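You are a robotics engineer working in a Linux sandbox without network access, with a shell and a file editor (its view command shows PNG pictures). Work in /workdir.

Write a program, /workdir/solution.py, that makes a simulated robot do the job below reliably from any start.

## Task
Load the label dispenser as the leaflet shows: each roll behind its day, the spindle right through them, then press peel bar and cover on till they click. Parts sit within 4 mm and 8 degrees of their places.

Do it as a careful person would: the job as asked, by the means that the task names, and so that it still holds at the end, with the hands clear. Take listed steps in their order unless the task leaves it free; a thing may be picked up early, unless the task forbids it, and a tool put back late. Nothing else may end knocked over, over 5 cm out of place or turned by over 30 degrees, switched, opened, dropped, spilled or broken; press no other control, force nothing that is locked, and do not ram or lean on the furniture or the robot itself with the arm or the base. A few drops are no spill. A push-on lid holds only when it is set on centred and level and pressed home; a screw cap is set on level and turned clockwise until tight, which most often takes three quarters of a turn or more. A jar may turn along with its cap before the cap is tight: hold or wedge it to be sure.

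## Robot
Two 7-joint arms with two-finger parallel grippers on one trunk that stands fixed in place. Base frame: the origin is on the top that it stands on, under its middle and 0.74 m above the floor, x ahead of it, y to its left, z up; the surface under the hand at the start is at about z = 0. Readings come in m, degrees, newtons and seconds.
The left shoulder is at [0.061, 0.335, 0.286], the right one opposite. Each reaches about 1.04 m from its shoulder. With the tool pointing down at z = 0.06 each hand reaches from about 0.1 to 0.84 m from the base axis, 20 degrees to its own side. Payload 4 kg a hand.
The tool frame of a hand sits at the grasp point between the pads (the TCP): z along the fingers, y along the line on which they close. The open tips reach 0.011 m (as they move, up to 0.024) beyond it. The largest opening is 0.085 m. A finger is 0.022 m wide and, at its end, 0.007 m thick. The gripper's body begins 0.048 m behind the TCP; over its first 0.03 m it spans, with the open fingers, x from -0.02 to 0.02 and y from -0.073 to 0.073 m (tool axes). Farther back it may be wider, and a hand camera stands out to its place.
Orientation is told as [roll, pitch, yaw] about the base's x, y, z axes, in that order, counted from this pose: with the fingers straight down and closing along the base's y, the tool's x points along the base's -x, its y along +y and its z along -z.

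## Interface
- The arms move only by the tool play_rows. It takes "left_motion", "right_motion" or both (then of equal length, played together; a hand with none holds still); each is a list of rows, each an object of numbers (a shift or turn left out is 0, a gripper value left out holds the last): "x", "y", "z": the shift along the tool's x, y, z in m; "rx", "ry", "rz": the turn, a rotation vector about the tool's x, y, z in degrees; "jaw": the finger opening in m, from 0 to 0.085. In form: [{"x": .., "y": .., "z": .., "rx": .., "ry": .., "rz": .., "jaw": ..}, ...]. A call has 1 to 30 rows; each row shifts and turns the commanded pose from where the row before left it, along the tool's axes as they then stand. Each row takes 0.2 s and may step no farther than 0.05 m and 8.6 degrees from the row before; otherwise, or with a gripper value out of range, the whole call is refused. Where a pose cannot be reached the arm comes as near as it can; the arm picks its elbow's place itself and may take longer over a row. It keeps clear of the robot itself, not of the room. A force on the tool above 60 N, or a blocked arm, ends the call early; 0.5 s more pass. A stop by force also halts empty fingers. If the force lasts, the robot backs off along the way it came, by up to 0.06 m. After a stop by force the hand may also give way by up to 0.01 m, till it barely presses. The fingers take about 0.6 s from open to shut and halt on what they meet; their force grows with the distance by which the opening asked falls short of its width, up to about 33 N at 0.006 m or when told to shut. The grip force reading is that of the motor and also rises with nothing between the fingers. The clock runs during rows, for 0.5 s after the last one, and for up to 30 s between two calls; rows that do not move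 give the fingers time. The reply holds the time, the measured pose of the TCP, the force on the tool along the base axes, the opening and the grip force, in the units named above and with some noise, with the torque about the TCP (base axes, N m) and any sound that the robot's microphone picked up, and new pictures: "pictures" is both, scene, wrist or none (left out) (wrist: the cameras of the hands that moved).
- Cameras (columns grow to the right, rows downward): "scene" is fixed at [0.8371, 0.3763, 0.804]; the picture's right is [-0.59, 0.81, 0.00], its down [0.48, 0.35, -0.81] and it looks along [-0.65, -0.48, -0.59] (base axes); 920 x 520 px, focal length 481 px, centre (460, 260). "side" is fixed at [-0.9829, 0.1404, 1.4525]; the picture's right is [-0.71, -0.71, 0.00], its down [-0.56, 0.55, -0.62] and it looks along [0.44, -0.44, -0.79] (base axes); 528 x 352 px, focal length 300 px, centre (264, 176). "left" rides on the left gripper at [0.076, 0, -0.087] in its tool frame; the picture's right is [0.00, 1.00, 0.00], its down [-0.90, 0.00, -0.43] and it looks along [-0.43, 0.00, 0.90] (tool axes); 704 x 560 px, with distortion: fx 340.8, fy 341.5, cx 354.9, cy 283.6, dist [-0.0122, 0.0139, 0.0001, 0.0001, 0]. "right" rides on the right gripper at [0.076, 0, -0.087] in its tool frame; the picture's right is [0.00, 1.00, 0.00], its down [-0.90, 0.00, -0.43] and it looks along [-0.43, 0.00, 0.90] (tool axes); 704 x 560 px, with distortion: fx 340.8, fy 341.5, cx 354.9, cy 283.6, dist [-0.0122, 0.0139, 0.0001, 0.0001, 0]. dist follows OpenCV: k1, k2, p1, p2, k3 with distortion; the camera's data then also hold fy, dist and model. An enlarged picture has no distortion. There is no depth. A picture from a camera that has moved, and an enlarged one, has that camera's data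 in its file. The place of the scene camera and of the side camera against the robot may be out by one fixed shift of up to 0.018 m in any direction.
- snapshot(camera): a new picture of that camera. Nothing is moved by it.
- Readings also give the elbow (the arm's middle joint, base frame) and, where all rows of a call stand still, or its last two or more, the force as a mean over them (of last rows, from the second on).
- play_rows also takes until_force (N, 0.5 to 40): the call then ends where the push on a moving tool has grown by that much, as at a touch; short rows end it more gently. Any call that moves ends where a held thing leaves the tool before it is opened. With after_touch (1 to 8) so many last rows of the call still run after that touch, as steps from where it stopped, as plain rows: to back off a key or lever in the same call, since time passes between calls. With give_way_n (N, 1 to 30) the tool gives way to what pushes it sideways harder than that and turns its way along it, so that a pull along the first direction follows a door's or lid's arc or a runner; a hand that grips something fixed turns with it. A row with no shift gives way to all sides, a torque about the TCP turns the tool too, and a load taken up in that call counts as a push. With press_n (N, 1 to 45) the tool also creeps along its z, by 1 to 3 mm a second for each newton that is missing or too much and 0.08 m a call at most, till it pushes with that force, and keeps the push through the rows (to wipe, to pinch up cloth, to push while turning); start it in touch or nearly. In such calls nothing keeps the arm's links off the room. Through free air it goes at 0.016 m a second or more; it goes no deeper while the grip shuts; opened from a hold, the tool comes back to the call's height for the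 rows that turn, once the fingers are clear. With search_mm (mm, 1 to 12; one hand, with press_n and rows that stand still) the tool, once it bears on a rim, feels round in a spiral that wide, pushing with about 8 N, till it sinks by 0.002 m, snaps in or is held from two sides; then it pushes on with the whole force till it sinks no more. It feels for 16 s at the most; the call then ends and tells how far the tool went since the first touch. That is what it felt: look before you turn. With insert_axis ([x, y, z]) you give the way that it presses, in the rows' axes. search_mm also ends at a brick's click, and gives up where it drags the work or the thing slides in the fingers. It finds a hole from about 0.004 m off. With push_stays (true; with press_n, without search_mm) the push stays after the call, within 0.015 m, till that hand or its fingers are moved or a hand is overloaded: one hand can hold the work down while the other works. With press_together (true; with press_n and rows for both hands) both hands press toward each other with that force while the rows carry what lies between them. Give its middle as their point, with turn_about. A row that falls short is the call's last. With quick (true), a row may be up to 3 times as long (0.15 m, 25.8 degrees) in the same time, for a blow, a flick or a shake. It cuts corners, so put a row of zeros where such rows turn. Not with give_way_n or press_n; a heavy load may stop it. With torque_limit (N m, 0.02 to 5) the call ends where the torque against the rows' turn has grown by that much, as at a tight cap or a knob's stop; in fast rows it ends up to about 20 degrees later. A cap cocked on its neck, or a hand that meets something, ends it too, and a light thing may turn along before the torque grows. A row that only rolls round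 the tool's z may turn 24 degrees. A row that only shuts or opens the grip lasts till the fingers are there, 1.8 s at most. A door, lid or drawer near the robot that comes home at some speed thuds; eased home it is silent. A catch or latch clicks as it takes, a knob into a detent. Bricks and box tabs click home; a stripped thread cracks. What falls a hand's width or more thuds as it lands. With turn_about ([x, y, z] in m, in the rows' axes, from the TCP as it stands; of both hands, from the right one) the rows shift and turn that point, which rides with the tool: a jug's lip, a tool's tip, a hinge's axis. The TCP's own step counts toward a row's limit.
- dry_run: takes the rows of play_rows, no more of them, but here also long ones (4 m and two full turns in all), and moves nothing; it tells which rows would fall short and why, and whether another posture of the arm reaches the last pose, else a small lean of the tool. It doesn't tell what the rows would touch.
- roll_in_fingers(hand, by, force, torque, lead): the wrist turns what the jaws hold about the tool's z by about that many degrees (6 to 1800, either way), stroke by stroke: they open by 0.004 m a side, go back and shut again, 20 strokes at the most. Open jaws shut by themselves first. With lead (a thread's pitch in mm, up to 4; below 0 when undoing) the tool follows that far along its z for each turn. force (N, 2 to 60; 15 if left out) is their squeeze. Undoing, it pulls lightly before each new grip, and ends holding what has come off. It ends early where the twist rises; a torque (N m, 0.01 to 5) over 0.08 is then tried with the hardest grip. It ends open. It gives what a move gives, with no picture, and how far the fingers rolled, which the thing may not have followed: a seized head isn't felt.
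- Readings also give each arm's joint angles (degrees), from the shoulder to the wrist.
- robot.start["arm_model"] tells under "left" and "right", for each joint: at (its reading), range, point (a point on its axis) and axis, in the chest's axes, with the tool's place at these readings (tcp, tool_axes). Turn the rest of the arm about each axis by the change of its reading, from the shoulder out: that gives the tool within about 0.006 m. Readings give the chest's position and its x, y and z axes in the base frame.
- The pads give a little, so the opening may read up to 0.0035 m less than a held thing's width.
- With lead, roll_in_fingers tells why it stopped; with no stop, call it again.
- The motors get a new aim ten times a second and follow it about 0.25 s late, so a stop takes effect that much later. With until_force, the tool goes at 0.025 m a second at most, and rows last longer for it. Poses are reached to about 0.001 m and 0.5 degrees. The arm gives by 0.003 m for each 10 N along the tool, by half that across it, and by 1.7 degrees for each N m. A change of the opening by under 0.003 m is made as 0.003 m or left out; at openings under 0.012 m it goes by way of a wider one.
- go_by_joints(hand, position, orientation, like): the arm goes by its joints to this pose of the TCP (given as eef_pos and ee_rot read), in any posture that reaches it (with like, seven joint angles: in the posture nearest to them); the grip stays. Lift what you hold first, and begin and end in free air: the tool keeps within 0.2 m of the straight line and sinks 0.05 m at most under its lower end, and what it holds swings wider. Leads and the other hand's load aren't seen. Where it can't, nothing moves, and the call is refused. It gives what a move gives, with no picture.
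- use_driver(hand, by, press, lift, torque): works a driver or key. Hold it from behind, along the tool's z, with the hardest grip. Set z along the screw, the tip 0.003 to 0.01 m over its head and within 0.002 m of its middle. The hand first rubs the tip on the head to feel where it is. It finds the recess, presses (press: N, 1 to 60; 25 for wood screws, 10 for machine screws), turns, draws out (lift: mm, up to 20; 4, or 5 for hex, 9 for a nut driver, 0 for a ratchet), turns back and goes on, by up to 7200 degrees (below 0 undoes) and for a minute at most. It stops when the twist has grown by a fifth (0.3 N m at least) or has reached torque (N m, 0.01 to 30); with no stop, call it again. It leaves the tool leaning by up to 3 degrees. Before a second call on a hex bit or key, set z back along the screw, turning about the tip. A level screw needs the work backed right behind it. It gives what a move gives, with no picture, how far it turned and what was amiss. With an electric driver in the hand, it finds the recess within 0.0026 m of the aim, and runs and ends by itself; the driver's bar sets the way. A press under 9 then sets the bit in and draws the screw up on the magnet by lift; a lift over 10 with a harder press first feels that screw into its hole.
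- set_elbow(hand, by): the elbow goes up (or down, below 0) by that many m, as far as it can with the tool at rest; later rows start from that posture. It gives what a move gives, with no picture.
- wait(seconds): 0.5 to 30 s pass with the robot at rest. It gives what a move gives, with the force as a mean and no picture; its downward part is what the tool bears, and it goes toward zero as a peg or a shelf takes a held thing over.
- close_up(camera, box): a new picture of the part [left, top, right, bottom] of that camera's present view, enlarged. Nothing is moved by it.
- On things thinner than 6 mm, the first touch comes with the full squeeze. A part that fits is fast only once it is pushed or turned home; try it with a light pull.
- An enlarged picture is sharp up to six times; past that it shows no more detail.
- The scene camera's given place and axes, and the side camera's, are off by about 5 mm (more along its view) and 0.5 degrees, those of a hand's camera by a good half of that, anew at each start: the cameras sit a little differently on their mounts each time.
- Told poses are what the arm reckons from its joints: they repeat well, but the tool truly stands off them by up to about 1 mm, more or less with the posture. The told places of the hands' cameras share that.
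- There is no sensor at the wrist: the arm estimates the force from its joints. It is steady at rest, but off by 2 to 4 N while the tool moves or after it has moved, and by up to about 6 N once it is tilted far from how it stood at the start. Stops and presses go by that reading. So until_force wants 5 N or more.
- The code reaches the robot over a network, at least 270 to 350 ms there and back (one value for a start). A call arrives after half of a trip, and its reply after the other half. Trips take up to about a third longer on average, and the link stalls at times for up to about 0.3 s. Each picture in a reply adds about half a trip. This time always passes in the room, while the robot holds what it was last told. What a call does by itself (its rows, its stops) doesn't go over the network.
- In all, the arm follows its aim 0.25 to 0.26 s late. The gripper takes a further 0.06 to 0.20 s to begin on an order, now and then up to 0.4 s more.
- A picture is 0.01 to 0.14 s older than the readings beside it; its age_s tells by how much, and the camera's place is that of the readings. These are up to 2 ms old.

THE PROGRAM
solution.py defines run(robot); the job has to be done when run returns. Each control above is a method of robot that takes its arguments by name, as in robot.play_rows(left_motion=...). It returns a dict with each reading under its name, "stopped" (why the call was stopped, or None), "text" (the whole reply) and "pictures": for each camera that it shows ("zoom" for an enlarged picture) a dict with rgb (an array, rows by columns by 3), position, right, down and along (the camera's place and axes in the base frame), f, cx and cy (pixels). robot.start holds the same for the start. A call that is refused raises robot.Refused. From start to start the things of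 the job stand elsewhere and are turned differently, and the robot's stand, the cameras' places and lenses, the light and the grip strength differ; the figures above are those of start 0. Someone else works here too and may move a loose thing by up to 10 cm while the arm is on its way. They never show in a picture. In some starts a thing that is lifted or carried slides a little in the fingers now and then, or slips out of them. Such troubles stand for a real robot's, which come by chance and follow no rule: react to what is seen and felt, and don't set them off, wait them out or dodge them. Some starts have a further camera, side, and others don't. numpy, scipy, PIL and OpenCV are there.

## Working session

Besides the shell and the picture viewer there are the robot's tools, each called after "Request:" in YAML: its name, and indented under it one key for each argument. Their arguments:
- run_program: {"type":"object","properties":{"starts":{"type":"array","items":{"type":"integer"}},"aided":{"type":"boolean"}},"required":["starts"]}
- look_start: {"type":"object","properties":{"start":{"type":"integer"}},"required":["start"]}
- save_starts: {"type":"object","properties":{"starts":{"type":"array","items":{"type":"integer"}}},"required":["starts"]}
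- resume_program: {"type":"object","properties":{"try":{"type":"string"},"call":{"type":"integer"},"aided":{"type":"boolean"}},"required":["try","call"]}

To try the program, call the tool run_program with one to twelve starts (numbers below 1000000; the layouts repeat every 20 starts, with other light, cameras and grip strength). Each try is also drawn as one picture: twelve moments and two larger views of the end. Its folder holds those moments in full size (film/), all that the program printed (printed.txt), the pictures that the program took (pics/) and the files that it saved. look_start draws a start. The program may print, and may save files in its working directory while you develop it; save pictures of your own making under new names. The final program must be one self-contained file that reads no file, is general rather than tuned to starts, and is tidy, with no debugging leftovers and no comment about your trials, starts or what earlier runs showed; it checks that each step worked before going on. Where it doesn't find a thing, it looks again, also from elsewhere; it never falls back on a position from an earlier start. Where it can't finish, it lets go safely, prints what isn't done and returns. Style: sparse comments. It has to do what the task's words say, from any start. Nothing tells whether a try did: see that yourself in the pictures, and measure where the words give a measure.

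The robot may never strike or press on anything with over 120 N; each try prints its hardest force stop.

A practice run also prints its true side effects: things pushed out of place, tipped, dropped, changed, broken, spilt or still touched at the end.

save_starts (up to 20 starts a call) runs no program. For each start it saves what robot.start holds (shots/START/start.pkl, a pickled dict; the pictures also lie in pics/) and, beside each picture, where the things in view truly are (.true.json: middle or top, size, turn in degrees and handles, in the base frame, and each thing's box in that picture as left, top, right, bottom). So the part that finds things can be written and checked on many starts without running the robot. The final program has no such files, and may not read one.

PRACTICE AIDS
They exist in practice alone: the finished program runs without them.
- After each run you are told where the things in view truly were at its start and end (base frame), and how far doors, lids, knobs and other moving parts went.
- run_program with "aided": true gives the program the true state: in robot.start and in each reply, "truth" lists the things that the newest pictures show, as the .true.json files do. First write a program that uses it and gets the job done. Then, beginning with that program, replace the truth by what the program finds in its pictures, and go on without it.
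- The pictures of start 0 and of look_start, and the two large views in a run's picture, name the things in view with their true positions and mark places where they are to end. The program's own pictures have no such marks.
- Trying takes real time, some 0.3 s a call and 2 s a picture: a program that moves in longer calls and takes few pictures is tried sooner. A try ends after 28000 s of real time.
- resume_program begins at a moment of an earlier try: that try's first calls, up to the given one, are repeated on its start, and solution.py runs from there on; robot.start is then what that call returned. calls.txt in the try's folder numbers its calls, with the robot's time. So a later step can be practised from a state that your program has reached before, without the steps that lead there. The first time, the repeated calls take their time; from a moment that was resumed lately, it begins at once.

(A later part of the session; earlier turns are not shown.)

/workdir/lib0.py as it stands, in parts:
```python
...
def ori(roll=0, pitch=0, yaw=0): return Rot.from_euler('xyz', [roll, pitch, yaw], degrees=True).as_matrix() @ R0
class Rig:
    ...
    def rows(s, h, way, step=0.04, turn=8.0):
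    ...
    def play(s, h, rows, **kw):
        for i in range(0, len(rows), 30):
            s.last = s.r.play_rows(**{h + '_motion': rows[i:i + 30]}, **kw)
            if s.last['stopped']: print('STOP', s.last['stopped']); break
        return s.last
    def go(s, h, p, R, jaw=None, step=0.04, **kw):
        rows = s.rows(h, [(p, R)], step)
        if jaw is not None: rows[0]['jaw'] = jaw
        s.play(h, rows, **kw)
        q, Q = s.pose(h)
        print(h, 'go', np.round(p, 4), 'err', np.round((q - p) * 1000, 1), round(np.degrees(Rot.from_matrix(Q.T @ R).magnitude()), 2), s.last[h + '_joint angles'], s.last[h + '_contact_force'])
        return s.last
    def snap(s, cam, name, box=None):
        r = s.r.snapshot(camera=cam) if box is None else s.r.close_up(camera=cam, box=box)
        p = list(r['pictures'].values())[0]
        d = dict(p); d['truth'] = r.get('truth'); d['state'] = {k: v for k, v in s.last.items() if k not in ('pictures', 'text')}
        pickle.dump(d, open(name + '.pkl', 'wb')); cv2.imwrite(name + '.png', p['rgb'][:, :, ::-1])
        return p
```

View /workdir/tmp/a.png

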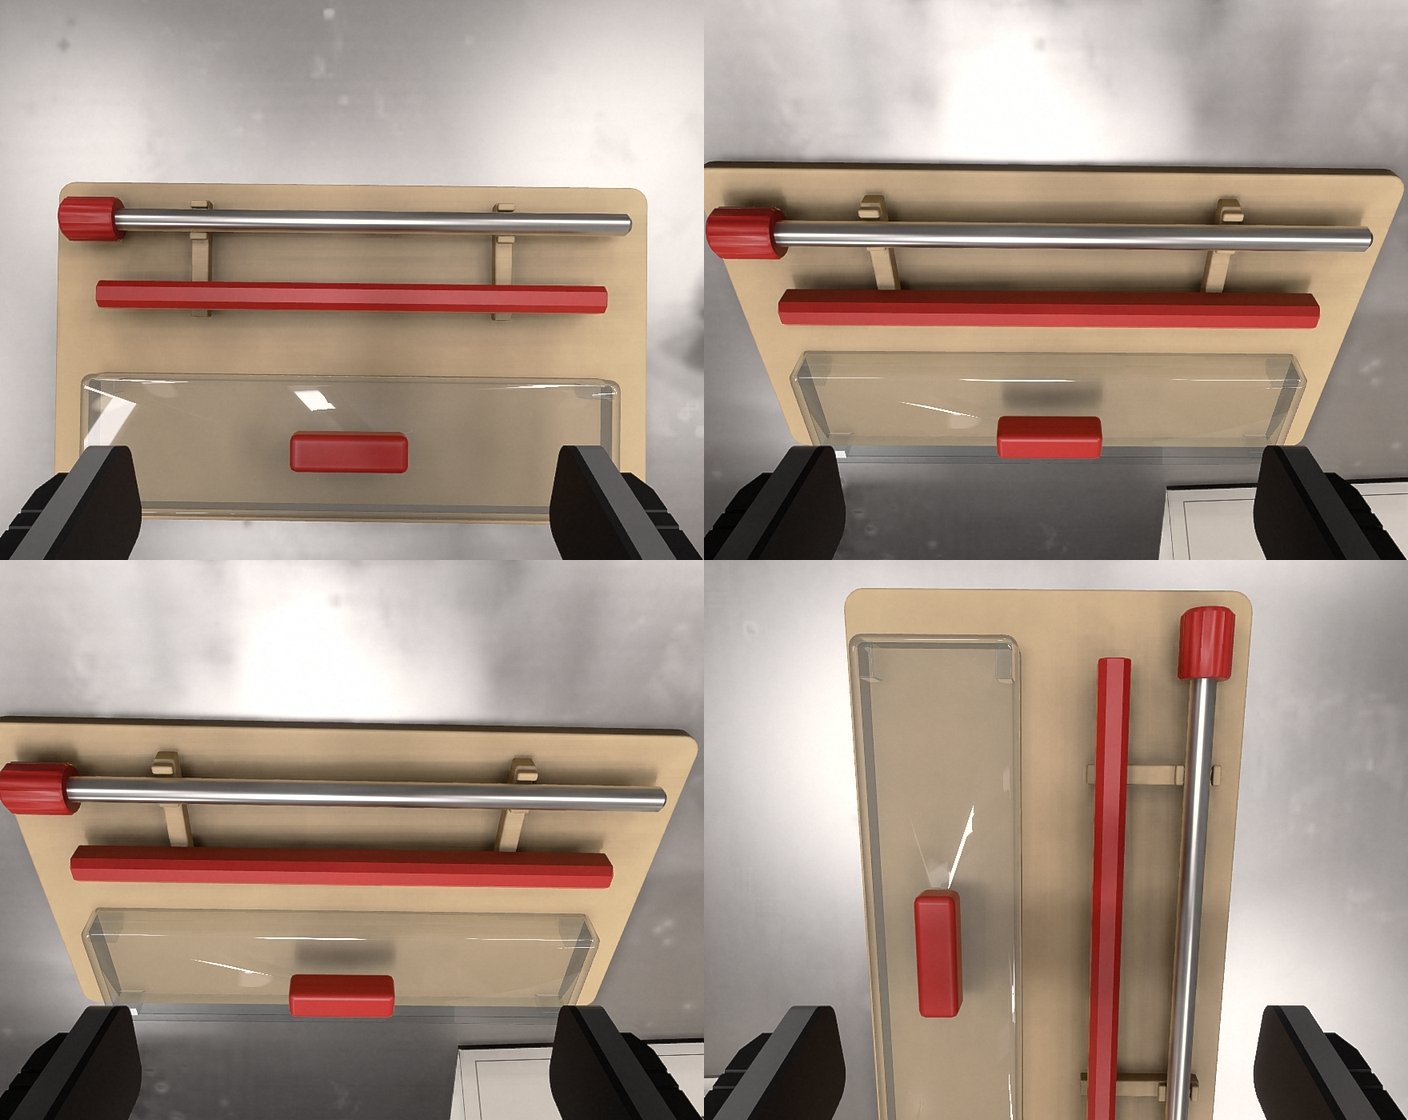

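View /workdir/tmp/b.png

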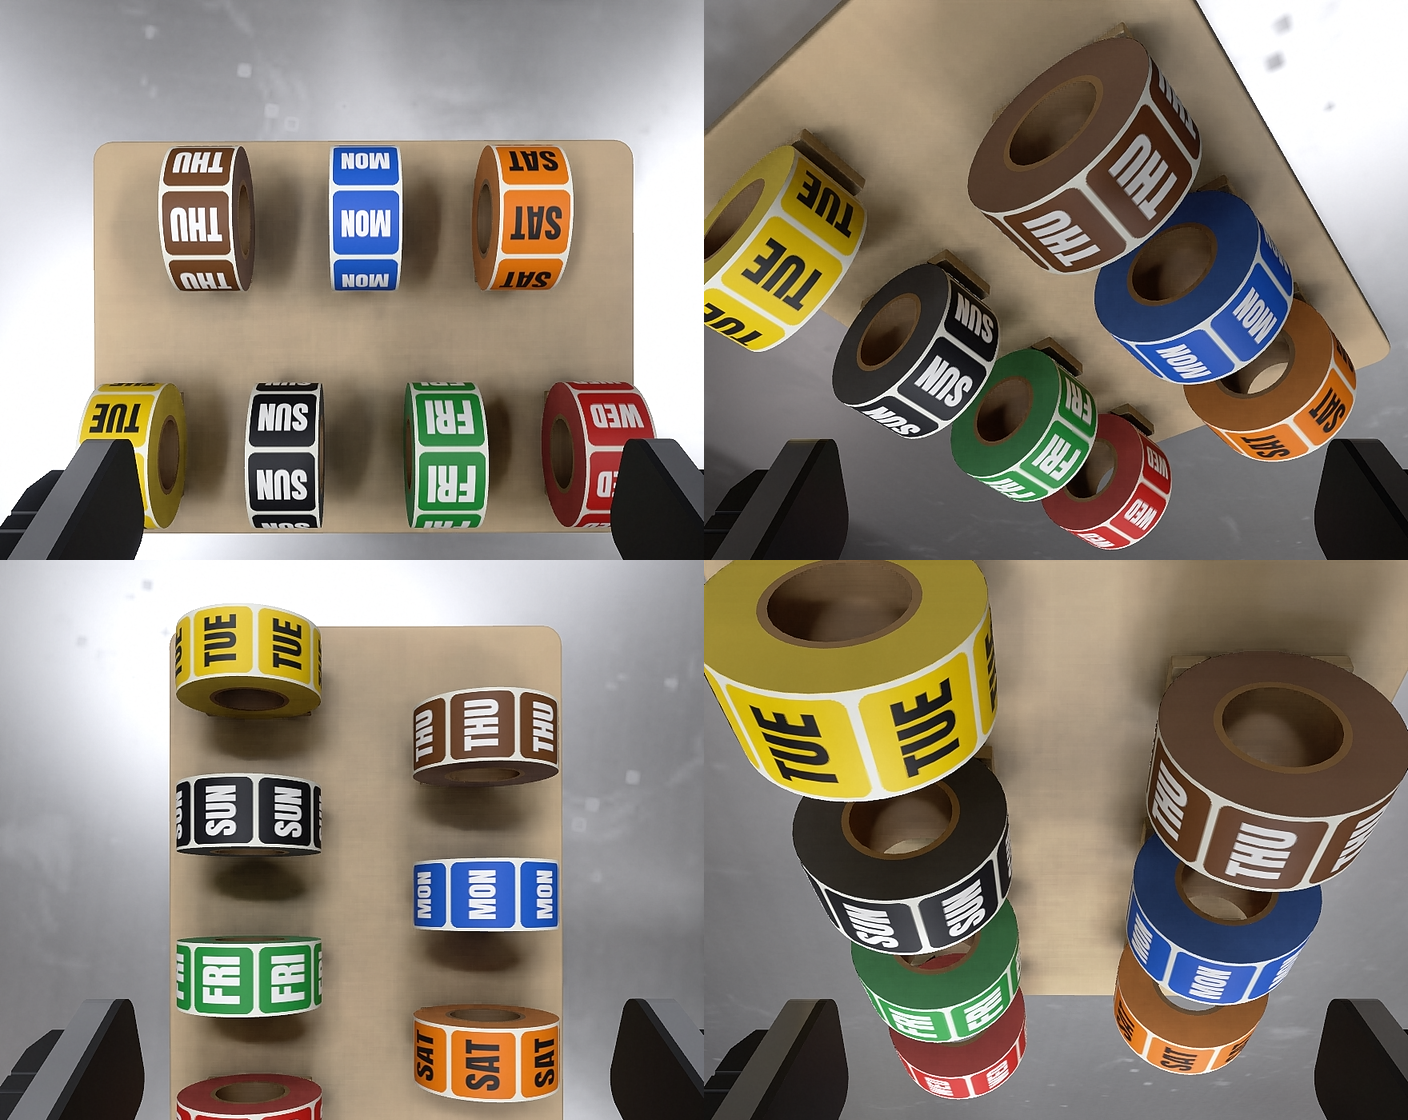

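View /workdir/tmp/c.png

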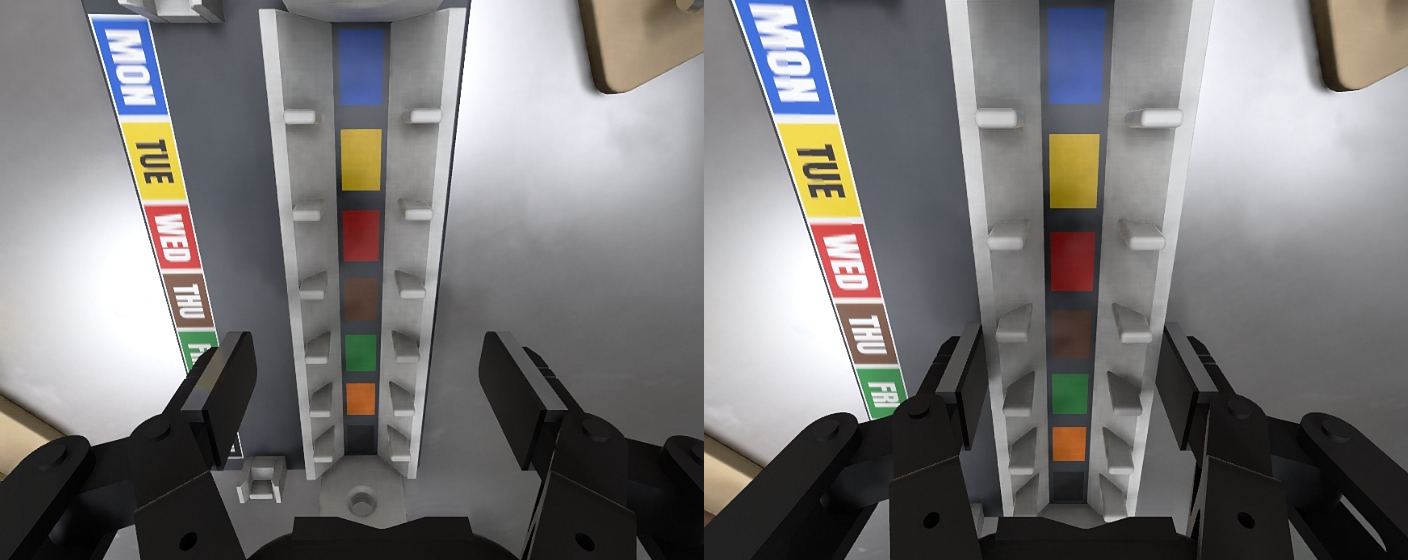

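```bash
cd /workdir; cat > geo.py <<'EOF'
import numpy as np, pickle, cv2
from scipy.spatial.transform import Rotation as Rot
from scipy.optimize import least_squares
def load(f): return pickle.load(open(f,'rb'))
def campose(p, m=np.zeros(6)):
    R=np.stack([p['right'],p['down'],p['along']],1); u,s,vt=np.linalg.svd(R); R=u@vt
    return np.array(p['position'])+R@m[:3], R@Rot.from_rotvec(m[3:]).as_matrix()
def proj(p,P,m=np.zeros(6)):
    C,R=campose(p,m); q=(np.asarray(P)-C)@R; x=q[...,0]/q[...,2]; y=q[...,1]/q[...,2]
    if 'dist' in p:
        k1,k2,p1,p2,k3=p['dist']; r=x*x+y*y; g=1+k1*r+k2*r*r+k3*r**3
        x,y=x*g+2*p1*x*y+p2*(r+2*x*x), y*g+p1*(r+2*y*y)+2*p2*x*y
    return np.stack([p['f']*x+p['cx'],p.get('fy',p['f'])*y+p['cy']],-1)
def frame(x,y,yaw,z=0):
    T=np.eye(4);T[:3,:3]=Rot.from_euler('z',yaw,degrees=True).as_matrix();T[:3,3]=x,y,z;return T
def app(T,P): return np.asarray(P)@T[:3,:3].T+T[:3,3]
def plane_view(p,T,o,u,v,ur,vr,m=np.zeros(6),s=5,grid=10):
    U,V=np.meshgrid(np.arange(ur[0]*s,ur[1]*s+1)/s,np.arange(vr[1]*s,vr[0]*s-1,-1)/s)
    P=(np.array(o)+U[...,None]*np.array(u)+V[...,None]*np.array(v))/1000
    q=proj(p,app(T,P),m).astype(np.float32)
    im=cv2.remap(np.ascontiguousarray(p['rgb'][:,:,::-1]),q[...,0],q[...,1],cv2.INTER_CUBIC)
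    if grid:
        for a in range(int(np.ceil(ur[0]/grid))*grid,ur[1],grid):
            x=int((a-ur[0])*s); cv2.putText(im,str(a),(x-10,12),0,0.35,(0,255,255),1)
            for b in range(int(np.ceil(vr[0]/grid))*grid,vr[1],grid):
                y=int((vr[1]-b)*s); cv2.drawMarker(im,(x,y),(255,0,255),cv2.MARKER_CROSS,5)
        for b in range(int(np.ceil(vr[0]/grid))*grid,vr[1],grid):
            cv2.putText(im,str(b),(0,int((vr[1]-b)*s)+4),0,0.35,(0,255,255),1)
    return im
EOF
cat > m1.py <<'EOF'
from geo import *
r='runs/003_start0/'
V={k:load(r+f'dz{k}.pkl') for k in range(1,9)}
off={1:(0,0),2:(704,0),3:(0,563),4:(704,563),5:(0,0),6:(704,0),7:(0,563),8:(704,563)}
obs={
'strip_sun_front':{1:(490,78),2:(1235,40),3:(269,579),4:(816,716),5:(140,164),6:(1283,160),7:(578,983),8:(1261,931)},
'strip_sun_back':{1:(448,78),3:(235,622),4:(823,759),5:(141,205),6:(1250,141),7:(578,943),8:(1266,907)},
'strip_mon_front':{1:(490,516),2:(1171,429),3:(588,881),4:(1331,727),5:(586,164),6:(1073,543),8:(874,932)},
'strip_mon_back':{1:(450,516),2:(1138,429),3:(564,901),4:(1318,768),5:(586,205),6:(1038,524),8:(869,907)},
'yellow':{1:(306,421.5),2:(1016,369),5:(489.5,350),6:(955.5,370.5),7:(234.5,802)},
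'orange':{1:(305.5,172),2:(1005,154),5:(238,350.5),6:(1075.5,153.5),7:(484.5,800)},
}
names=list(obs)
def res(x):
    m=x[:6];P=x[6:].reshape(-1,3);o=[]
    for n,Pn in zip(names,P):
        for k,q in obs[n].items(): o+=list(proj(V[k],Pn,m)-(np.array(q)-off[k]))
    return np.r_[o,m[:3]/0.003*0.5,m[3:]/0.005*0.5]
s=least_squares(res,np.r_[np.zeros(6),np.tile([.28,-.04,.01],len(names))])
print(np.round(s.x[:3]*1000,2),np.round(np.degrees(s.x[3:6]),2),np.std(s.fun))
P=s.x[6:].reshape(-1,3)
T=frame(.28,-.039,151)
for n,p in zip(names,P): print(n,np.round(app(np.linalg.inv(T),p)*1000,1))
np.save('tmp/m.npy',s.x[:6])
m=s.x[:6]
cv2.imwrite('tmp/a.png',np.vstack([plane_view(V[7],T,[0,0,P[:,2].mean()*1000],[1,0,0],[0,1,0],(-125,125),(-70,70),m,6)]))
EOF
python3 m1.py
```

```text
[-3.23 -0.83 -2.24] [-0.51 -0.31  0.09] 1.1747999764544275
strip_sun_front [105.9 -62.5   7. ]
strip_sun_back [105.6 -42.9   8.2]
strip_mon_front [-107.5  -62.5    8.4]
strip_mon_back [-107.7  -43.5    9. ]
yellow [-62.1  27.3   7.1]
orange [60.3 27.3  5.8]
```

View /workdir/tmp/a.png

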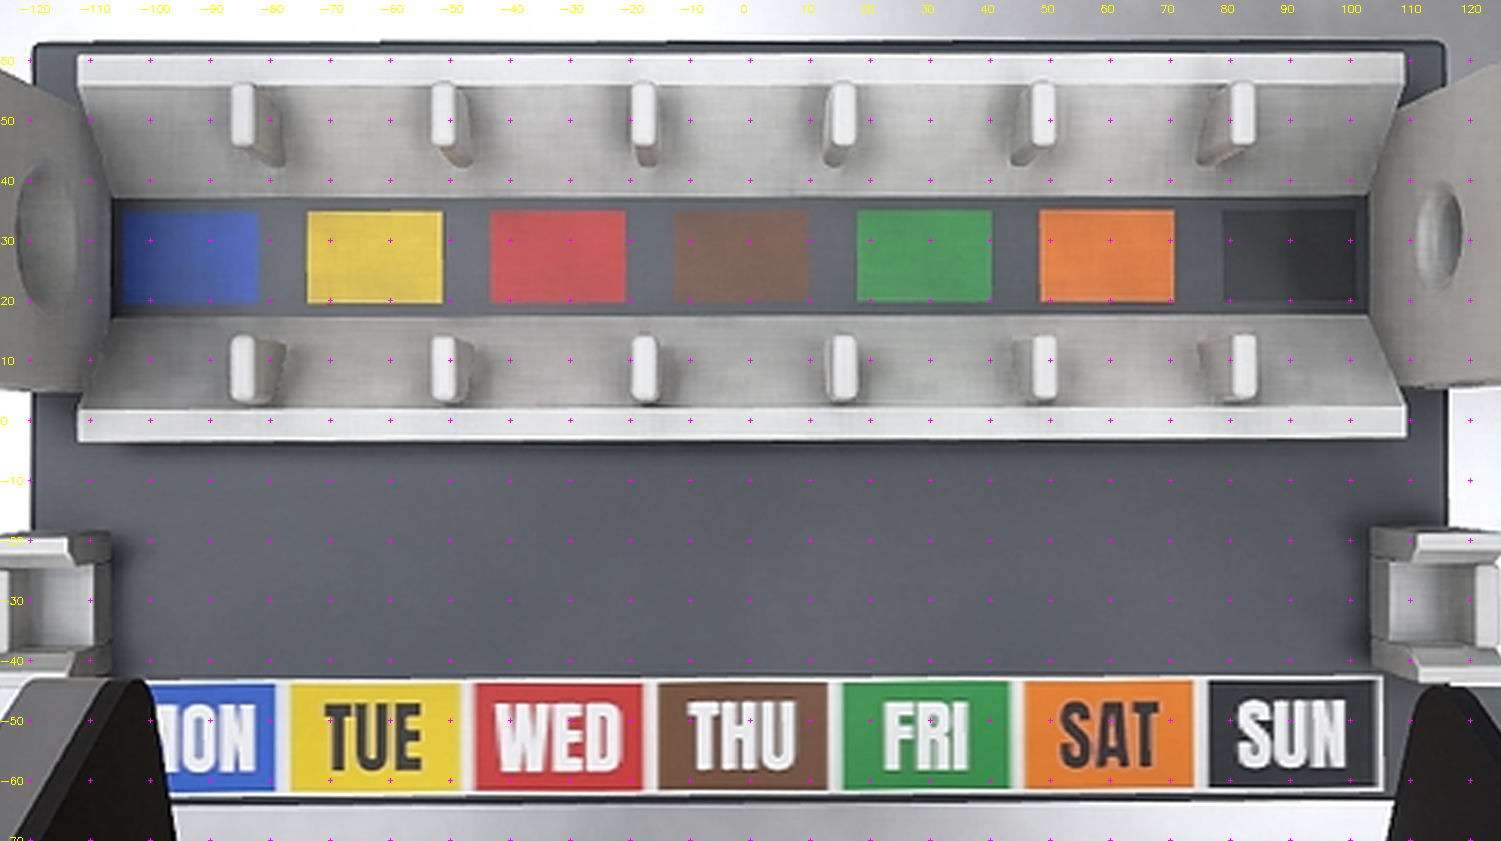

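```bash
cd /workdir; cat > m2.py <<'EOF'
from geo import *
r='runs/003_start0/'
V=[load(r+f'dz{k}.pkl') for k in (1,2,5,6,7,4,3)]
m0=np.load('tmp/m.npy')
COL=np.array([[60,100,200],[230,200,40],[200,50,55],[115,75,55],[50,150,75],[230,120,45],[50,50,58]],float)
def model(g):
    pitch,cw,y0,y1,pw,p0,p1,dz=g
    P=[];T=[];S=[];W=[]
    for i in range(7):
        cx=(i-3)*pitch
        for (hw,a,b,z,out) in ((cw,y0,y1,0,np.array([240.]*3)),(pw,p0,p1,dz,np.array([80,83,92.]))):
            w=out-COL[i]; w/=np.linalg.norm(w)
            if z is dz and i==6: continue
            for s in (-1,1):
                for t in np.linspace(.2,.8,4):
                    P.append([cx+s*hw,a+(b-a)*t,z]);T.append([0,1,0]);S.append([s,0,0]);W.append(w)
                for t in np.linspace(-.7,.7,5):
                    P.append([cx+t*hw,a if s<0 else b,z]);T.append([1,0,0]);S.append([0,s,0]);W.append(w)
    return np.array(P)/1000,np.array(T,float),np.array(S,float),np.array(W)
def edges(p,m,P,T,S,W,reach):
    q=proj(p,P,m);t=proj(p,P+T*1e-3,m)-q;t/=np.linalg.norm(t,axis=1)[:,None]
    n=np.stack([t[:,1],-t[:,0]],1);n*=np.sign(((proj(p,P+S*1e-3,m)-q)*n).sum(1))[:,None]
    s=np.arange(-reach-1,reach+1.01,.5);img=p['rgb'].astype(np.float32);prof=0
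    for k in (-2,-1,0,1,2):
        g=(q[:,None]+n[:,None]*s[None,:,None]+t[:,None]*k-.5).astype(np.float32)
        prof=prof+cv2.remap(img,g[...,0],g[...,1],cv2.INTER_LINEAR)/5
    f=(prof*W[:,None]).sum(2);d=f[:,4:]-f[:,:-4];ss=s[2:-2]
    j=np.clip(d.argmax(1),1,d.shape[1]-2);i=np.arange(len(q));a,b,c=d[i,j-1],d[i,j],d[i,j+1]
    o=ss[j]+.5*np.clip(.5*(a-c)/(a-2*b+c-1e-6),-1,1)
    ok=(b>15)&(q[:,0]>5)&(q[:,0]<699)&(q[:,1]>5)&(q[:,1]<558)
    return q+n*o[:,None],n,ok
g=np.array([30.5,14.1,-61.6,-43.6,11.2,19.8,35.2,0.0]);x=np.r_[m0,.2808,-.0394,151.1,.0075,g,np.zeros(6*len(V))]
for reach in (5,3,2,2):
    obs=[]
    for k,p in enumerate(V):
        P,T,S,W=model(x[10:18]);F=frame(*x[6:10])
        obs.append(edges(p,x[:6]+x[18+6*k:24+6*k],app(F,P),T@F[:3,:3].T,S@F[:3,:3].T,W,reach))
    def res(x):
        P=app(frame(*x[6:10]),model(x[10:18])[0]);o=[]
        for k,(p,(q,n,ok)) in enumerate(zip(V,obs)):
            e=x[18+6*k:24+6*k]
            o.append((((proj(p,P,x[:6]+e)-q)*n).sum(1))[ok]/.3);o.append(e[:3]/.0005);o.append(e[3:]/.002)
        return np.concatenate(o+[x[:3]/.003,x[3:6]/.005,[(x[12]+61.6)*10]])
    s=least_squares(res,x,loss='soft_l1',x_scale='jac');x=s.x
    print(np.median(abs(s.fun))*.3,np.round(x[:3]*1e3,2),np.round(np.degrees(x[3:6]),2),np.round(x[6:10],4),np.round(x[10:18],2))
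print(np.round(x[18:].reshape(-1,6)*[1e3,1e3,1e3,57,57,57],2))
pickle.dump((x,(1,2,5,6,7,4,3)),open('tmp/x.pkl','wb'))
# triangulate hand-picked points
F=frame(*x[6:9]);M={k:x[:6]+x[18+6*i:24+6*i] for i,k in enumerate((1,2,5,6,7,4,3))};VV=dict(zip((1,2,5,6,7,4,3),V))
ims=[plane_view(VV[2],F,[-105,0,0],[0,1,0],[0,0,1],(-50,65),(0,70),M[2],6),plane_view(VV[3],F,[-105,0,0],[0,1,0],[0,0,1],(-50,65),(0,70),M[3],6)]
ims2=[plane_view(VV[2],F,[117,0,0],[0,1,0],[0,0,1],(-50,65),(0,70),M[2],6),plane_view(VV[7],F,[105,0,0],[0,1,0],[0,0,1],(-50,65),(0,70),M[7],6)]
cv2.imwrite('tmp/a.png',np.vstack([np.hstack(ims),np.hstack(ims2)]))
EOF
python3 m2.py
```

```text
0.12138689733372937 [-4.52  1.43  0.47] [-0.01 -0.07 -0.01] [ 2.807000e-01 -4.010000e-02  1.512223e+02  6.800000e-03] [ 30.34  13.96 -61.6  -43.82  11.15  19.16  34.38   0.1 ]
0.09309386006782189 [-4.8   1.43  0.28] [0.01 0.   0.01] [ 2.806000e-01 -3.980000e-02  1.512344e+02  7.200000e-03] [ 3.034e+01  1.396e+01 -6.160e+01 -4.396e+01  1.114e+01  1.899e+01
  3.420e+01 -2.000e-02]
0.08041051794951386 [-4.8   1.49  0.24] [ 0.02  0.01 -0.  ] [ 2.80600e-01 -3.98000e-02  1.51246e+02  7.30000e-03] [ 3.033e+01  1.395e+01 -6.160e+01 -4.398e+01  1.114e+01  1.894e+01
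  3.415e+01 -3.000e-02]
0.08323045143020068 [-4.83  1.48  0.26] [ 0.01  0.01 -0.  ] [ 2.8060e-01 -3.9800e-02  1.5125e+02  7.3000e-03] [ 3.033e+01  1.395e+01 -6.160e+01 -4.397e+01  1.114e+01  1.896e+01
  3.417e+01 -3.000e-02]
[[-0.16 -0.04 -0.26 -0.06 -0.07  0.03]
 [-0.28 -0.01 -0.19 -0.01  0.01  0.02]
 [-0.36 -0.09  0.12 -0.02 -0.02 -0.02]
 [ 0.14  0.41  0.09  0.03  0.05 -0.  ]
 [ 0.22 -0.05 -0.13 -0.06  0.02  0.01]
 [ 0.06 -0.34  0.11  0.12 -0.1  -0.05]
 [ 0.25  0.21  0.27  0.03  0.12  0.01]]
```

View /workdir/tmp/a.png

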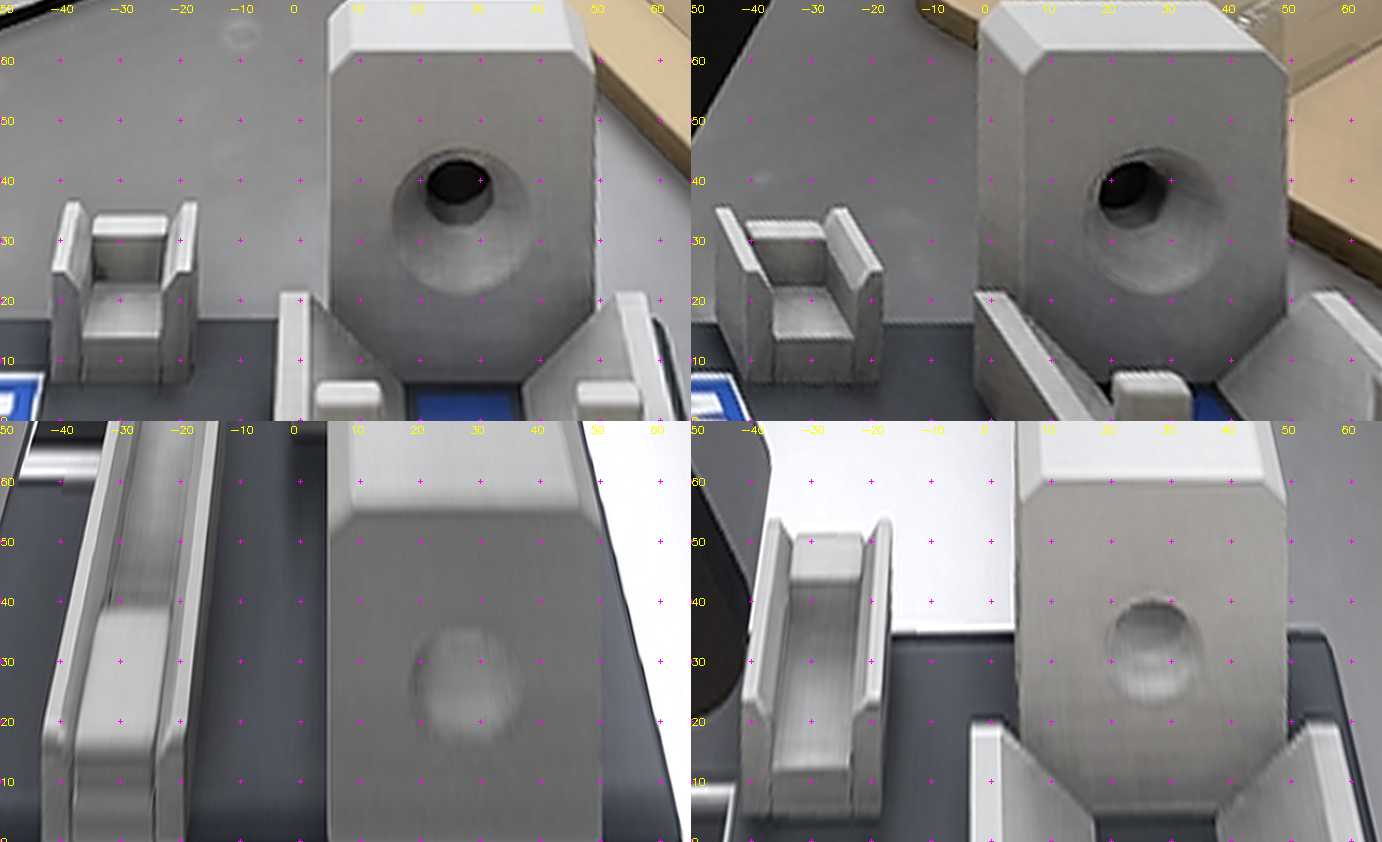

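```bash
cd /workdir; cat lib0.py > solution.py; cat >> solution.py <<'EOF'
def brief(r, h):
    print(r['t'], r[h+'_eef_pos'], r[h+'_ee_rot'], r[h+'_contact_force'], r[h+'_joint angles'], r[h+'_gripper_width'], r['stopped'])
def run(robot):
    g = Rig(robot); h = 'left'
    brief(robot.start, h)
    g.go(h, [0.36, 0.3, 0.33], ori())
    try:
        g.last = robot.go_by_joints(hand=h, position=[0.36, 0.25, 0.3], orientation=[0, 0, 90], like=[15, 15, 0, 90, 0, 75, 75])
        print(g.last['text'].split('right_eef')[0]); print(list(g.last))
    except robot.Refused as e: print('refused', e)
    r = robot.dry_run(left_motion=g.rows(h, [([0.24, 0.33, 0.07], ori(0, 0, 90))]))
    print({k: v for k, v in r.items()})
    r = robot.dry_run(left_motion=g.rows(h, [([0.3, 0.1, 0.12], ori(0, 0, 90))]))
    print({k: v for k, v in r.items()})
    g.go(h, [0.3, 0.1, 0.12], ori(0, 0, 90))
    for i in range(3):
        g.last = robot.wait(seconds=0.5); brief(g.last, h)
    for i in range(2):
        brief(g.play(h, [dict(x=0.0)]), h)
    for d in (0.0005, 0.0005, 0.0005, -0.0005, -0.0005, -0.001, 0.001, 0.002, -0.002):
        print(d, end=' '); brief(g.play(h, [dict(x=d)]), h)
    for d in (0.03, -0.03, 0.03, -0.03):
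        print(d, end=' '); brief(g.play(h, [dict(z=d)]), h)
    for d in (0.03, -0.03, 0.03, -0.03):
        print(d, end=' '); brief(g.play(h, [dict(z=d/6)]*6), h)
    for d in (0.03, -0.03):
        print(d, end=' '); brief(g.play(h, [dict(z=d)], until_force=6), h)
    for j in (0.066, 0.04, 0.026, 0.012, 0.0, 0.085):
        g.play(h, [dict(jaw=j)]); brief(g.last, h); g.snap(h, 'jaw%d' % (j * 1000))
    r = g.play(h, g.rows(h, [([0.22, 0.33, 0.10], ori(0, 0, 90))]))
    print(r['text'])
    brief(g.play(h, [dict(z=-0.03)]), h)
EOF
```

```text
(no output)
```

Request:
run_program:
  starts: [1]

```text
start 1: the program ran to its end; ended at 57 s after 43 calls; force stops 0; side effects: none; picture: runs/005_start1/film.png
truly, at the start (base frame, m): label dispenser middle [0.257, 0.014, 0.032], turned -151.0 degrees; monday label roll middle [0.257, 0.294, 0.034], turned 2.0 degrees; tuesday label roll middle [0.346, 0.213, 0.034], turned 2.0 degrees; wednesday label roll middle [0.34, 0.381, 0.034], turned 2.0 degrees; thursday label roll middle [0.259, 0.238, 0.034], turned 2.0 degrees; friday label roll middle [0.342, 0.325, 0.034], turned 2.0 degrees; saturday label roll middle [0.255, 0.35, 0.034], turned 2.0 degrees; sunday label roll middle [0.344, 0.269, 0.034], turned 2.0 degrees; roll spindle middle [0.316, -0.272, 0.021], turned 180.0 degrees; peel bar middle [0.35, -0.27, 0.023], turned -90.0 degrees; dispenser cover middle [0.417, -0.27, 0.025], turned -90.0 degrees; parts rest middle [0.375, -0.27, 0.01], turned -90.0 degrees; label dispenser leaflet middle [0.565, 0.117, 0.133], turned -79.0 degrees; roll board middle [0.3, 0.295, 0.007], turned -88.0 degrees
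truly, at the end (base frame, m): label dispenser middle [0.257, 0.014, 0.032], turned -151.0 degrees; monday label roll middle [0.257, 0.294, 0.034], turned 2.0 degrees; tuesday label roll middle [0.346, 0.213, 0.034], turned 2.0 degrees; wednesday label roll middle [0.34, 0.381, 0.034], turned 2.0 degrees; thursday label roll middle [0.259, 0.238, 0.034], turned 2.0 degrees; friday label roll middle [0.342, 0.325, 0.034], turned 2.0 degrees; saturday label roll middle [0.255, 0.35, 0.034], turned 2.0 degrees; sunday label roll middle [0.344, 0.269, 0.034], turned 2.0 degrees; roll spindle middle [0.316, -0.272, 0.021], turned 180.0 degrees; peel bar middle [0.35, -0.27, 0.023], turned -90.0 degrees; dispenser cover middle [0.417, -0.27, 0.025], turned -90.0 degrees; roll board middle [0.3, 0.295, 0.007], turned -88.0 degrees; parts rest middle [0.375, -0.27, 0.01], turned -90.0 degrees; nozzle board middle [0.34, 0.315, -0.179], turned -90.0 degrees; spare spray arm middle [0.188, 0.4, -0.142], turned -90.0 degrees; label dispenser leaflet middle [0.565, 0.117, 0.133], turned -79.0 degrees
.0852 None
0.03 31.2 [0.2995, 0.1, 0.09] [0.1, -0.1, 90.0] [1.6, 0.6, -0.4] [41.9, 24.2, -2.3, 125.0, 1.8, 30.9, 44.4] 0.0852 None
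-0.03 33.3 [0.2995, 0.1002, 0.1208] [0.1, -0.1, 90.0] [1.8, 1.8, -2.1] [41.4, 20.0, -2.8, 123.0, 1.6, 37.1, 44.7] 0.0852 None
0.03 35.4 [0.2997, 0.1001, 0.0898] [0.1, -0.1, 90.0] [2.9, 0.8, -0.5] [41.6, 24.3, -2.7, 125.0, 2.2, 30.9, 44.1] 0.0852 None
-0.03 37.4 [0.2997, 0.1, 0.12] [0.1, -0.1, 90.1] [1.9, 1.3, -1.7] [41.0, 20.2, -3.3, 123.0, 1.9, 37.0, 44.4] 0.0852 None
0.03 39.4 [0.2998, 0.0998, 0.0898] [0.1, -0.1, 90.0] [2.4, 1.1, -0.5] [41.2, 24.4, -3.1, 125.0, 2.5, 30.9, 43.8] 0.0852 None
-0.03 41.5 [0.2996, 0.1003, 0.1199] [0.1, -0.1, 90.1] [2.4, 0.4, -1.7] [40.6, 20.2, -3.7, 123.0, 2.1, 36.9, 44.1] 0.0852 None
42.7 [0.2996, 0.1003, 0.1196] [0.1, -0.1, 90.0] [2.3, 0.6, -1.8] [40.6, 20.2, -3.7, 123.0, 2.1, 36.9, 44.1] 0.0664 None
44.8 [0.2996, 0.1003, 0.1197] [0.1, -0.1, 90.0] [2.2, 0.6, -1.7] [40.6, 20.2, -3.7, 123.0, 2.1, 36.9, 44.1] 0.0404 None
46.8 [0.2996, 0.1003, 0.1196] [0.1, -0.1, 90.0] [2.2, 0.5, -1.7] [40.6, 20.2, -3.7, 123.0, 2.1, 36.9, 44.1] 0.0264 None
48.7 [0.2996, 0.1004, 0.1196] [0.1, -0.1, 90.1] [2.2, 0.6, -1.6] [40.6, 20.2, -3.7, 123.0, 2.1, 36.9, 44.1] 0.0124 None
50.5 [0.2996, 0.1004, 0.1196] [0.1, -0.1, 90.1] [2.3, 0.4, -1.8] [40.6, 20.2, -3.7, 123.0, 2.1, 36.9, 44.1] 0.0 None
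52.9 [0.2996, 0.1004, 0.1195] [0.1, -0.1, 90.1] [2.0, 0.6, -1.8] [40.6, 20.2, -3.7, 123.0, 2.1, 36.9, 44.1] 0.0852 None
t: 55.8
left_eef_pos: [0.2463, 0.2556, 0.1064]
left_ee_rot: [0.1, 0.0, 90.1]
left_contact_force: [1.0, 1.0, 0.7]
left_torque: [-0.02, 0.03, -0.01]
left_gripper_width: 0.0852
left_finger_force: 0.0
left_joint angles: [-2.1, 11.1, -26.8, 145.0, 11.6, 25.6, 55.2]
left_elbow: [0.1377, 0.3388, 0.699]
left hand out of reach, approached as far as the arm can: row 5 (row 5: joint 4 at its end (1 is at the shoulder); short by 0.009 m and 0.0 degrees)
right_eef_pos: [0.4314, -0.1592, 0.3103]
right_ee_rot: [0.0, 0.0, 0.0]
right_contact_force: [-0.1, -0.1, -0.1]
right_torque: [0.03, -0.02, 0.03]
right_gripper_width: 0.0852
right_finger_force: 0.1
right_joint angles: [-6.4, 19.0, -42.6, 88.4, 13.0, 77.7, 142.5]
right_elbow: [0.1908, -0.3521, 0.685]
left joints allow a turn about the tool's z of: [220.0, -240.0]
chest position: [-0.0, -0.0, 0.2857]
chest axes: [[1.0, 0.0, 0.0], [0.0, 1.0, 0.0], [0.0, 0.0, 1.0]]
56.8 [0.2466, 0.2558, 0.1367] [0.0, 0.0, 90.0] [0.5, 1.6, 0.1] [-6.8, 4.6, -29.6, 141.7, 4.1, 34.3, 63.8] 0.0852 None
```

```bash
cd /workdir; cat runs/005_start1/printed.txt
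```

```text
0.0 [0.3846, 0.2528, 0.356] [0.1, -0.1, 0.2] [0.0, 0.0, 0.0] [123.9, -29.7, 76.3, 96.0, 28.9, 91.5, 131.1] 0.0852 None
left go [0.36 0.3  0.33] err [-0.5  0.2 -0.5] 0.3 [111.6, -33.5, 67.9, 104.8, 30.9, 89.1, 131.8] [0.7, 1.1, -0.5]
t: 6.6
left_eef_pos: [0.3601, 0.2497, 0.3]
left_ee_rot: [-0.1, 0.1, 90.0]
left_contact_force: [1.4, 1.4, 0.4]
left_torque: [-0.07, 0.3, -0.05]
left_gripper_width: 0.0852
left_finger_force: 0.3
left_joint angles: [22.1, 1.2, 7.6, 106.7, -0.2, 71.9, 75.6]
left_elbow: [0.071, 0.3308, 0.7061]

['stopped', 'text', 't', 'left_eef_pos', 'left_ee_rot', 'left_contact_force', 'left_torque', 'left_gripper_width', 'left_finger_force', 'left_joint angles', 'left_elbow', 'right_eef_pos', 'right_ee_rot', 'right_contact_force', 'right_torque', 'right_gripper_width', 'right_finger_force', 'right_joint angles', 'right_elbow', 'chest position', 'chest axes', 'pictures']
{'stopped': None, 'text': 'left hand would fall short: row 6, 7 (row 6: joint 4 at its end (1 is at the shoulder); short by 0.008 m and 0.0 degrees; no clear posture reaches the last pose from here; it does with the tool turned by [-11.0, 11.0, 0.0] degrees about the base axes)', 'left hand would fall short': 'row 6, 7 (row 6: joint 4 at its end (1 is at the shoulder); short by 0.008 m and 0.0 degrees; no clear posture reaches the last pose from here; it does with the tool turned by [-11.0, 11.0, 0.0] degrees about the base axes)', 'pictures': {}}
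{'stopped': None, 'text': 'every row is in reach', 'every row is in reach': '', 'pictures': {}}
left go [0.3  0.1  0.12] err [-0.9  0.1  0.3] 0.32 [41.1, 20.2, -3.4, 122.9, 2.1, 37.3, 44.0] [1.3, 1.7, 0.8]
10.9 [0.2998, 0.1004, 0.1199] [0.1, -0.1, 90.0] [1.6, 1.4, 0.8] [40.8, 20.2, -3.4, 123.0, 2.0, 37.0, 44.4] 0.0852 None
12.3 [0.2998, 0.1004, 0.1198] [0.1, -0.1, 90.0] [1.5, 1.4, 0.7] [40.8, 20.2, -3.4, 123.0, 2.0, 37.0, 44.4] 0.0852 None
13.6 [0.2998, 0.1004, 0.1198] [0.1, -0.1, 90.0] [1.5, 1.5, 0.6] [40.8, 20.2, -3.4, 123.0, 2.0, 37.0, 44.4] 0.0852 None
14.6 [0.2998, 0.1004, 0.1198] [0.1, -0.1, 90.0] [1.6, 1.4, 0.7] [40.8, 20.2, -3.4, 123.0, 2.0, 37.0, 44.4] 0.0852 None
15.7 [0.2998, 0.1004, 0.1198] [0.1, -0.1, 90.0] [1.6, 1.4, 0.6] [40.8, 20.2, -3.4, 123.0, 2.0, 37.0, 44.4] 0.0852 None
0.0005 16.7 [0.2998, 0.1004, 0.1198] [0.1, -0.1, 90.0] [1.5, 1.3, 0.5] [40.8, 20.2, -3.4, 123.0, 2.0, 37.0, 44.4] 0.0852 None
0.0005 17.7 [0.2994, 0.0991, 0.1199] [0.1, -0.1, 90.0] [1.4, 1.6, 0.0] [41.0, 20.3, -3.4, 122.9, 2.0, 37.0, 44.1] 0.0852 None
0.0005 18.8 [0.2994, 0.0992, 0.1199] [0.1, -0.1, 90.0] [1.4, 1.5, 0.1] [41.0, 20.3, -3.4, 122.9, 2.0, 37.0, 44.1] 0.0852 None
-0.0005 19.8 [0.2994, 0.0992, 0.1199] [0.1, -0.1, 90.0] [1.4, 1.5, 0.0] [41.0, 20.3, -3.4, 122.9, 2.0, 37.0, 44.1] 0.0852 None
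-0.0005 20.8 [0.2998, 0.1004, 0.1195] [0.1, -0.1, 90.1] [1.6, 1.2, 0.5] [40.8, 20.2, -3.5, 123.0, 2.0, 36.9, 44.3] 0.0852 None
-0.001 21.9 [0.2994, 0.1009, 0.1195] [0.1, -0.1, 90.0] [1.3, 1.1, 0.4] [40.8, 20.2, -3.5, 123.1, 2.0, 36.9, 44.3] 0.0852 None
0.001 22.9 [0.2999, 0.0995, 0.1199] [0.1, -0.1, 90.0] [1.1, 1.1, 0.7] [40.9, 20.3, -3.5, 122.9, 2.0, 37.0, 44.2] 0.0852 None
0.002 24.0 [0.2999, 0.098, 0.12] [0.1, -0.1, 90.0] [1.1, 1.0, 0.4] [41.1, 20.4, -3.5, 122.7, 2.1, 37.1, 44.0] 0.0852 None
-0.002 25.0 [0.3, 0.1003, 0.1206] [0.1, -0.1, 90.1] [0.6, 1.0, -0.2] [40.8, 20.2, -3.5, 122.9, 2.0, 37.1, 44.3] 0.0852 None
0.03 26.1 [0.2996, 0.1005, 0.0895] [0.1, -0.1, 90.0] [0.6, 1.7, -1.0] [41.0, 24.3, -3.3, 125.0, 2.7, 30.9, 43.7] 0.0852 None
-0.03 27.1 [0.2995, 0.0999, 0.1207] [0.0, 0.0, 90.0] [1.8, 1.1, 0.6] [40.5, 20.1, -4.0, 123.0, 2.3, 37.0, 43.9] 0.0852 None
0.03 28.1 [0.3003, 0.0999, 0.0894] [0.1, -0.2, 90.0] [1.3, 0.7, 0.2] [40.7, 24.5, -3.7, 124.9, 3.0, 31.0, 43.3] 0.0852 None
-0.03 29.2 [0.2996, 0.1, 0.1199] [0.0, -0.1, 90.0] [2.0, 1.0, -2.0] [41.8, 20.1, -2.3, 123.1, 1.4, 36.9, 45.0] 0.0852 None
0.03 31.2 [0.2995, 0.1, 0.09] [0.1, -0.1, 90.0] [1.6, 0.6, -0.4] [41.9, 24.2, -2.3, 125.0, 1.8, 30.9, 44.4] 0.0852 None
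-0.03 33.3 [0.2995, 0.1002, 0.1208] [0.1, -0.1, 90.0] [1.8, 1.8, -2.1] [41.4, 20.0, -2.8, 123.0, 1.6, 37.1, 44.7] 0.0852 None
0.03 35.4 [0.2997, 0.1001, 0.0898] [0.1, -0.1, 90.0] [2.9, 0.8, -0.5] [41.6, 24.3, -2.7, 125.0, 2.2, 30.9, 44.1] 0.0852 None
-0.03 37.4 [0.2997, 0.1, 0.12] [0.1, -0.1, 90.1] [1.9, 1.3, -1.7] [41.0, 20.2, -3.3, 123.0, 1.9, 37.0, 44.4] 0.0852 None
0.03 39.4 [0.2998, 0.0998, 0.0898] [0.1, -0.1, 90.0] [2.4, 1.1, -0.5] [41.2, 24.4, -3.1, 125.0, 2.5, 30.9, 43.8] 0.0852 None
-0.03 41.5 [0.2996, 0.1003, 0.1199] [0.1, -0.1, 90.1] [2.4, 0.4, -1.7] [40.6, 20.2, -3.7, 123.0, 2.1, 36.9, 44.1] 0.0852 None
42.7 [0.2996, 0.1003, 0.1196] [0.1, -0.1, 90.0] [2.3, 0.6, -1.8] [40.6, 20.2, -3.7, 123.0, 2.1, 36.9, 44.1] 0.0664 None
44.8 [0.2996, 0.1003, 0.1197] [0.1, -0.1, 90.0] [2.2, 0.6, -1.7] [40.6, 20.2, -3.7, 123.0, 2.1, 36.9, 44.1] 0.0404 None
46.8 [0.2996, 0.1003, 0.1196] [0.1, -0.1, 90.0] [2.2, 0.5, -1.7] [40.6, 20.2, -3.7, 123.0, 2.1, 36.9, 44.1] 0.0264 None
48.7 [0.2996, 0.1004, 0.1196] [0.1, -0.1, 90.1] [2.2, 0.6, -1.6] [40.6, 20.2, -3.7, 123.0, 2.1, 36.9, 44.1] 0.0124 None
50.5 [0.2996, 0.1004, 0.1196] [0.1, -0.1, 90.1] [2.3, 0.4, -1.8] [40.6, 20.2, -3.7, 123.0, 2.1, 36.9, 44.1] 0.0 None
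52.9 [0.2996, 0.1004, 0.1195] [0.1, -0.1, 90.1] [2.0, 0.6, -1.8] [40.6, 20.2, -3.7, 123.0, 2.1, 36.9, 44.1] 0.0852 None
t: 55.8
left_eef_pos: [0.2463, 0.2556, 0.1064]
left_ee_rot: [0.1, 0.0, 90.1]
left_contact_force: [1.0, 1.0, 0.7]
left_torque: [-0.02, 0.03, -0.01]
left_gripper_width: 0.0852
left_finger_force: 0.0
left_joint angles: [-2.1, 11.1, -26.8, 145.0, 11.6, 25.6, 55.2]
left_elbow: [0.1377, 0.3388, 0.699]
left hand out of reach, approached as far as the arm can: row 5 (row 5: joint 4 at its end (1 is at the shoulder); short by 0.009 m and 0.0 degrees)
right_eef_pos: [0.4314, -0.1592, 0.3103]
right_ee_rot: [0.0, 0.0, 0.0]
right_contact_force: [-0.1, -0.1, -0.1]
right_torque: [0.03, -0.02, 0.03]
right_gripper_width: 0.0852
right_finger_force: 0.1
right_joint angles: [-6.4, 19.0, -42.6, 88.4, 13.0, 77.7, 142.5]
right_elbow: [0.1908, -0.3521, 0.685]
left joints allow a turn about the tool's z of: [220.0, -240.0]
chest position: [-0.0, -0.0, 0.2857]
chest axes: [[1.0, 0.0, 0.0], [0.0, 1.0, 0.0], [0.0, 0.0, 1.0]]
56.8 [0.2466, 0.2558, 0.1367] [0.0, 0.0, 90.0] [0.5, 1.6, 0.1] [-6.8, 4.6, -29.6, 141.7, 4.1, 34.3, 63.8] 0.0852 None
```

```bash
cd /workdir; cat > m3.py <<'EOF'
from geo import *
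r='runs/005_start1/'
def tips(j):  # Robotiq 2F-85 style linkage
    return 0
ims=[]
for j in (85,66,40,26,12,0):
    p=load(r+f'jaw{j}.pkl'); im=np.ascontiguousarray((255*(p['rgb'][:,:,::-1]/255.)**.6).astype(np.uint8))
    st=p['state']; R=Rot.from_euler('xyz',st['left_ee_rot'],degrees=True).as_matrix()@np.diag([-1,1,-1.]); t=np.array(st['left_eef_pos'])
    w=st['left_gripper_width']/2
    tip=0.011+0.0133*(1-(w/0.0425)**2.3)
    for s in (-1,1):
        P=np.array([[x,s*y,z] for x in(-.011,.011) for y in (w,w+.007) for z in (tip,tip-.037)])
        q=proj(p,P@R.T+t); cv2.polylines(im,[cv2.convexHull(q.astype(np.int32))],True,(0,255,0))
    ims.append(im[280:])
cv2.imwrite('tmp/a.png',np.vstack([np.hstack(ims[i:i+2]) for i in (0,2,4)]))
EOF
python3 m3.py
```

```text
(no output)
```

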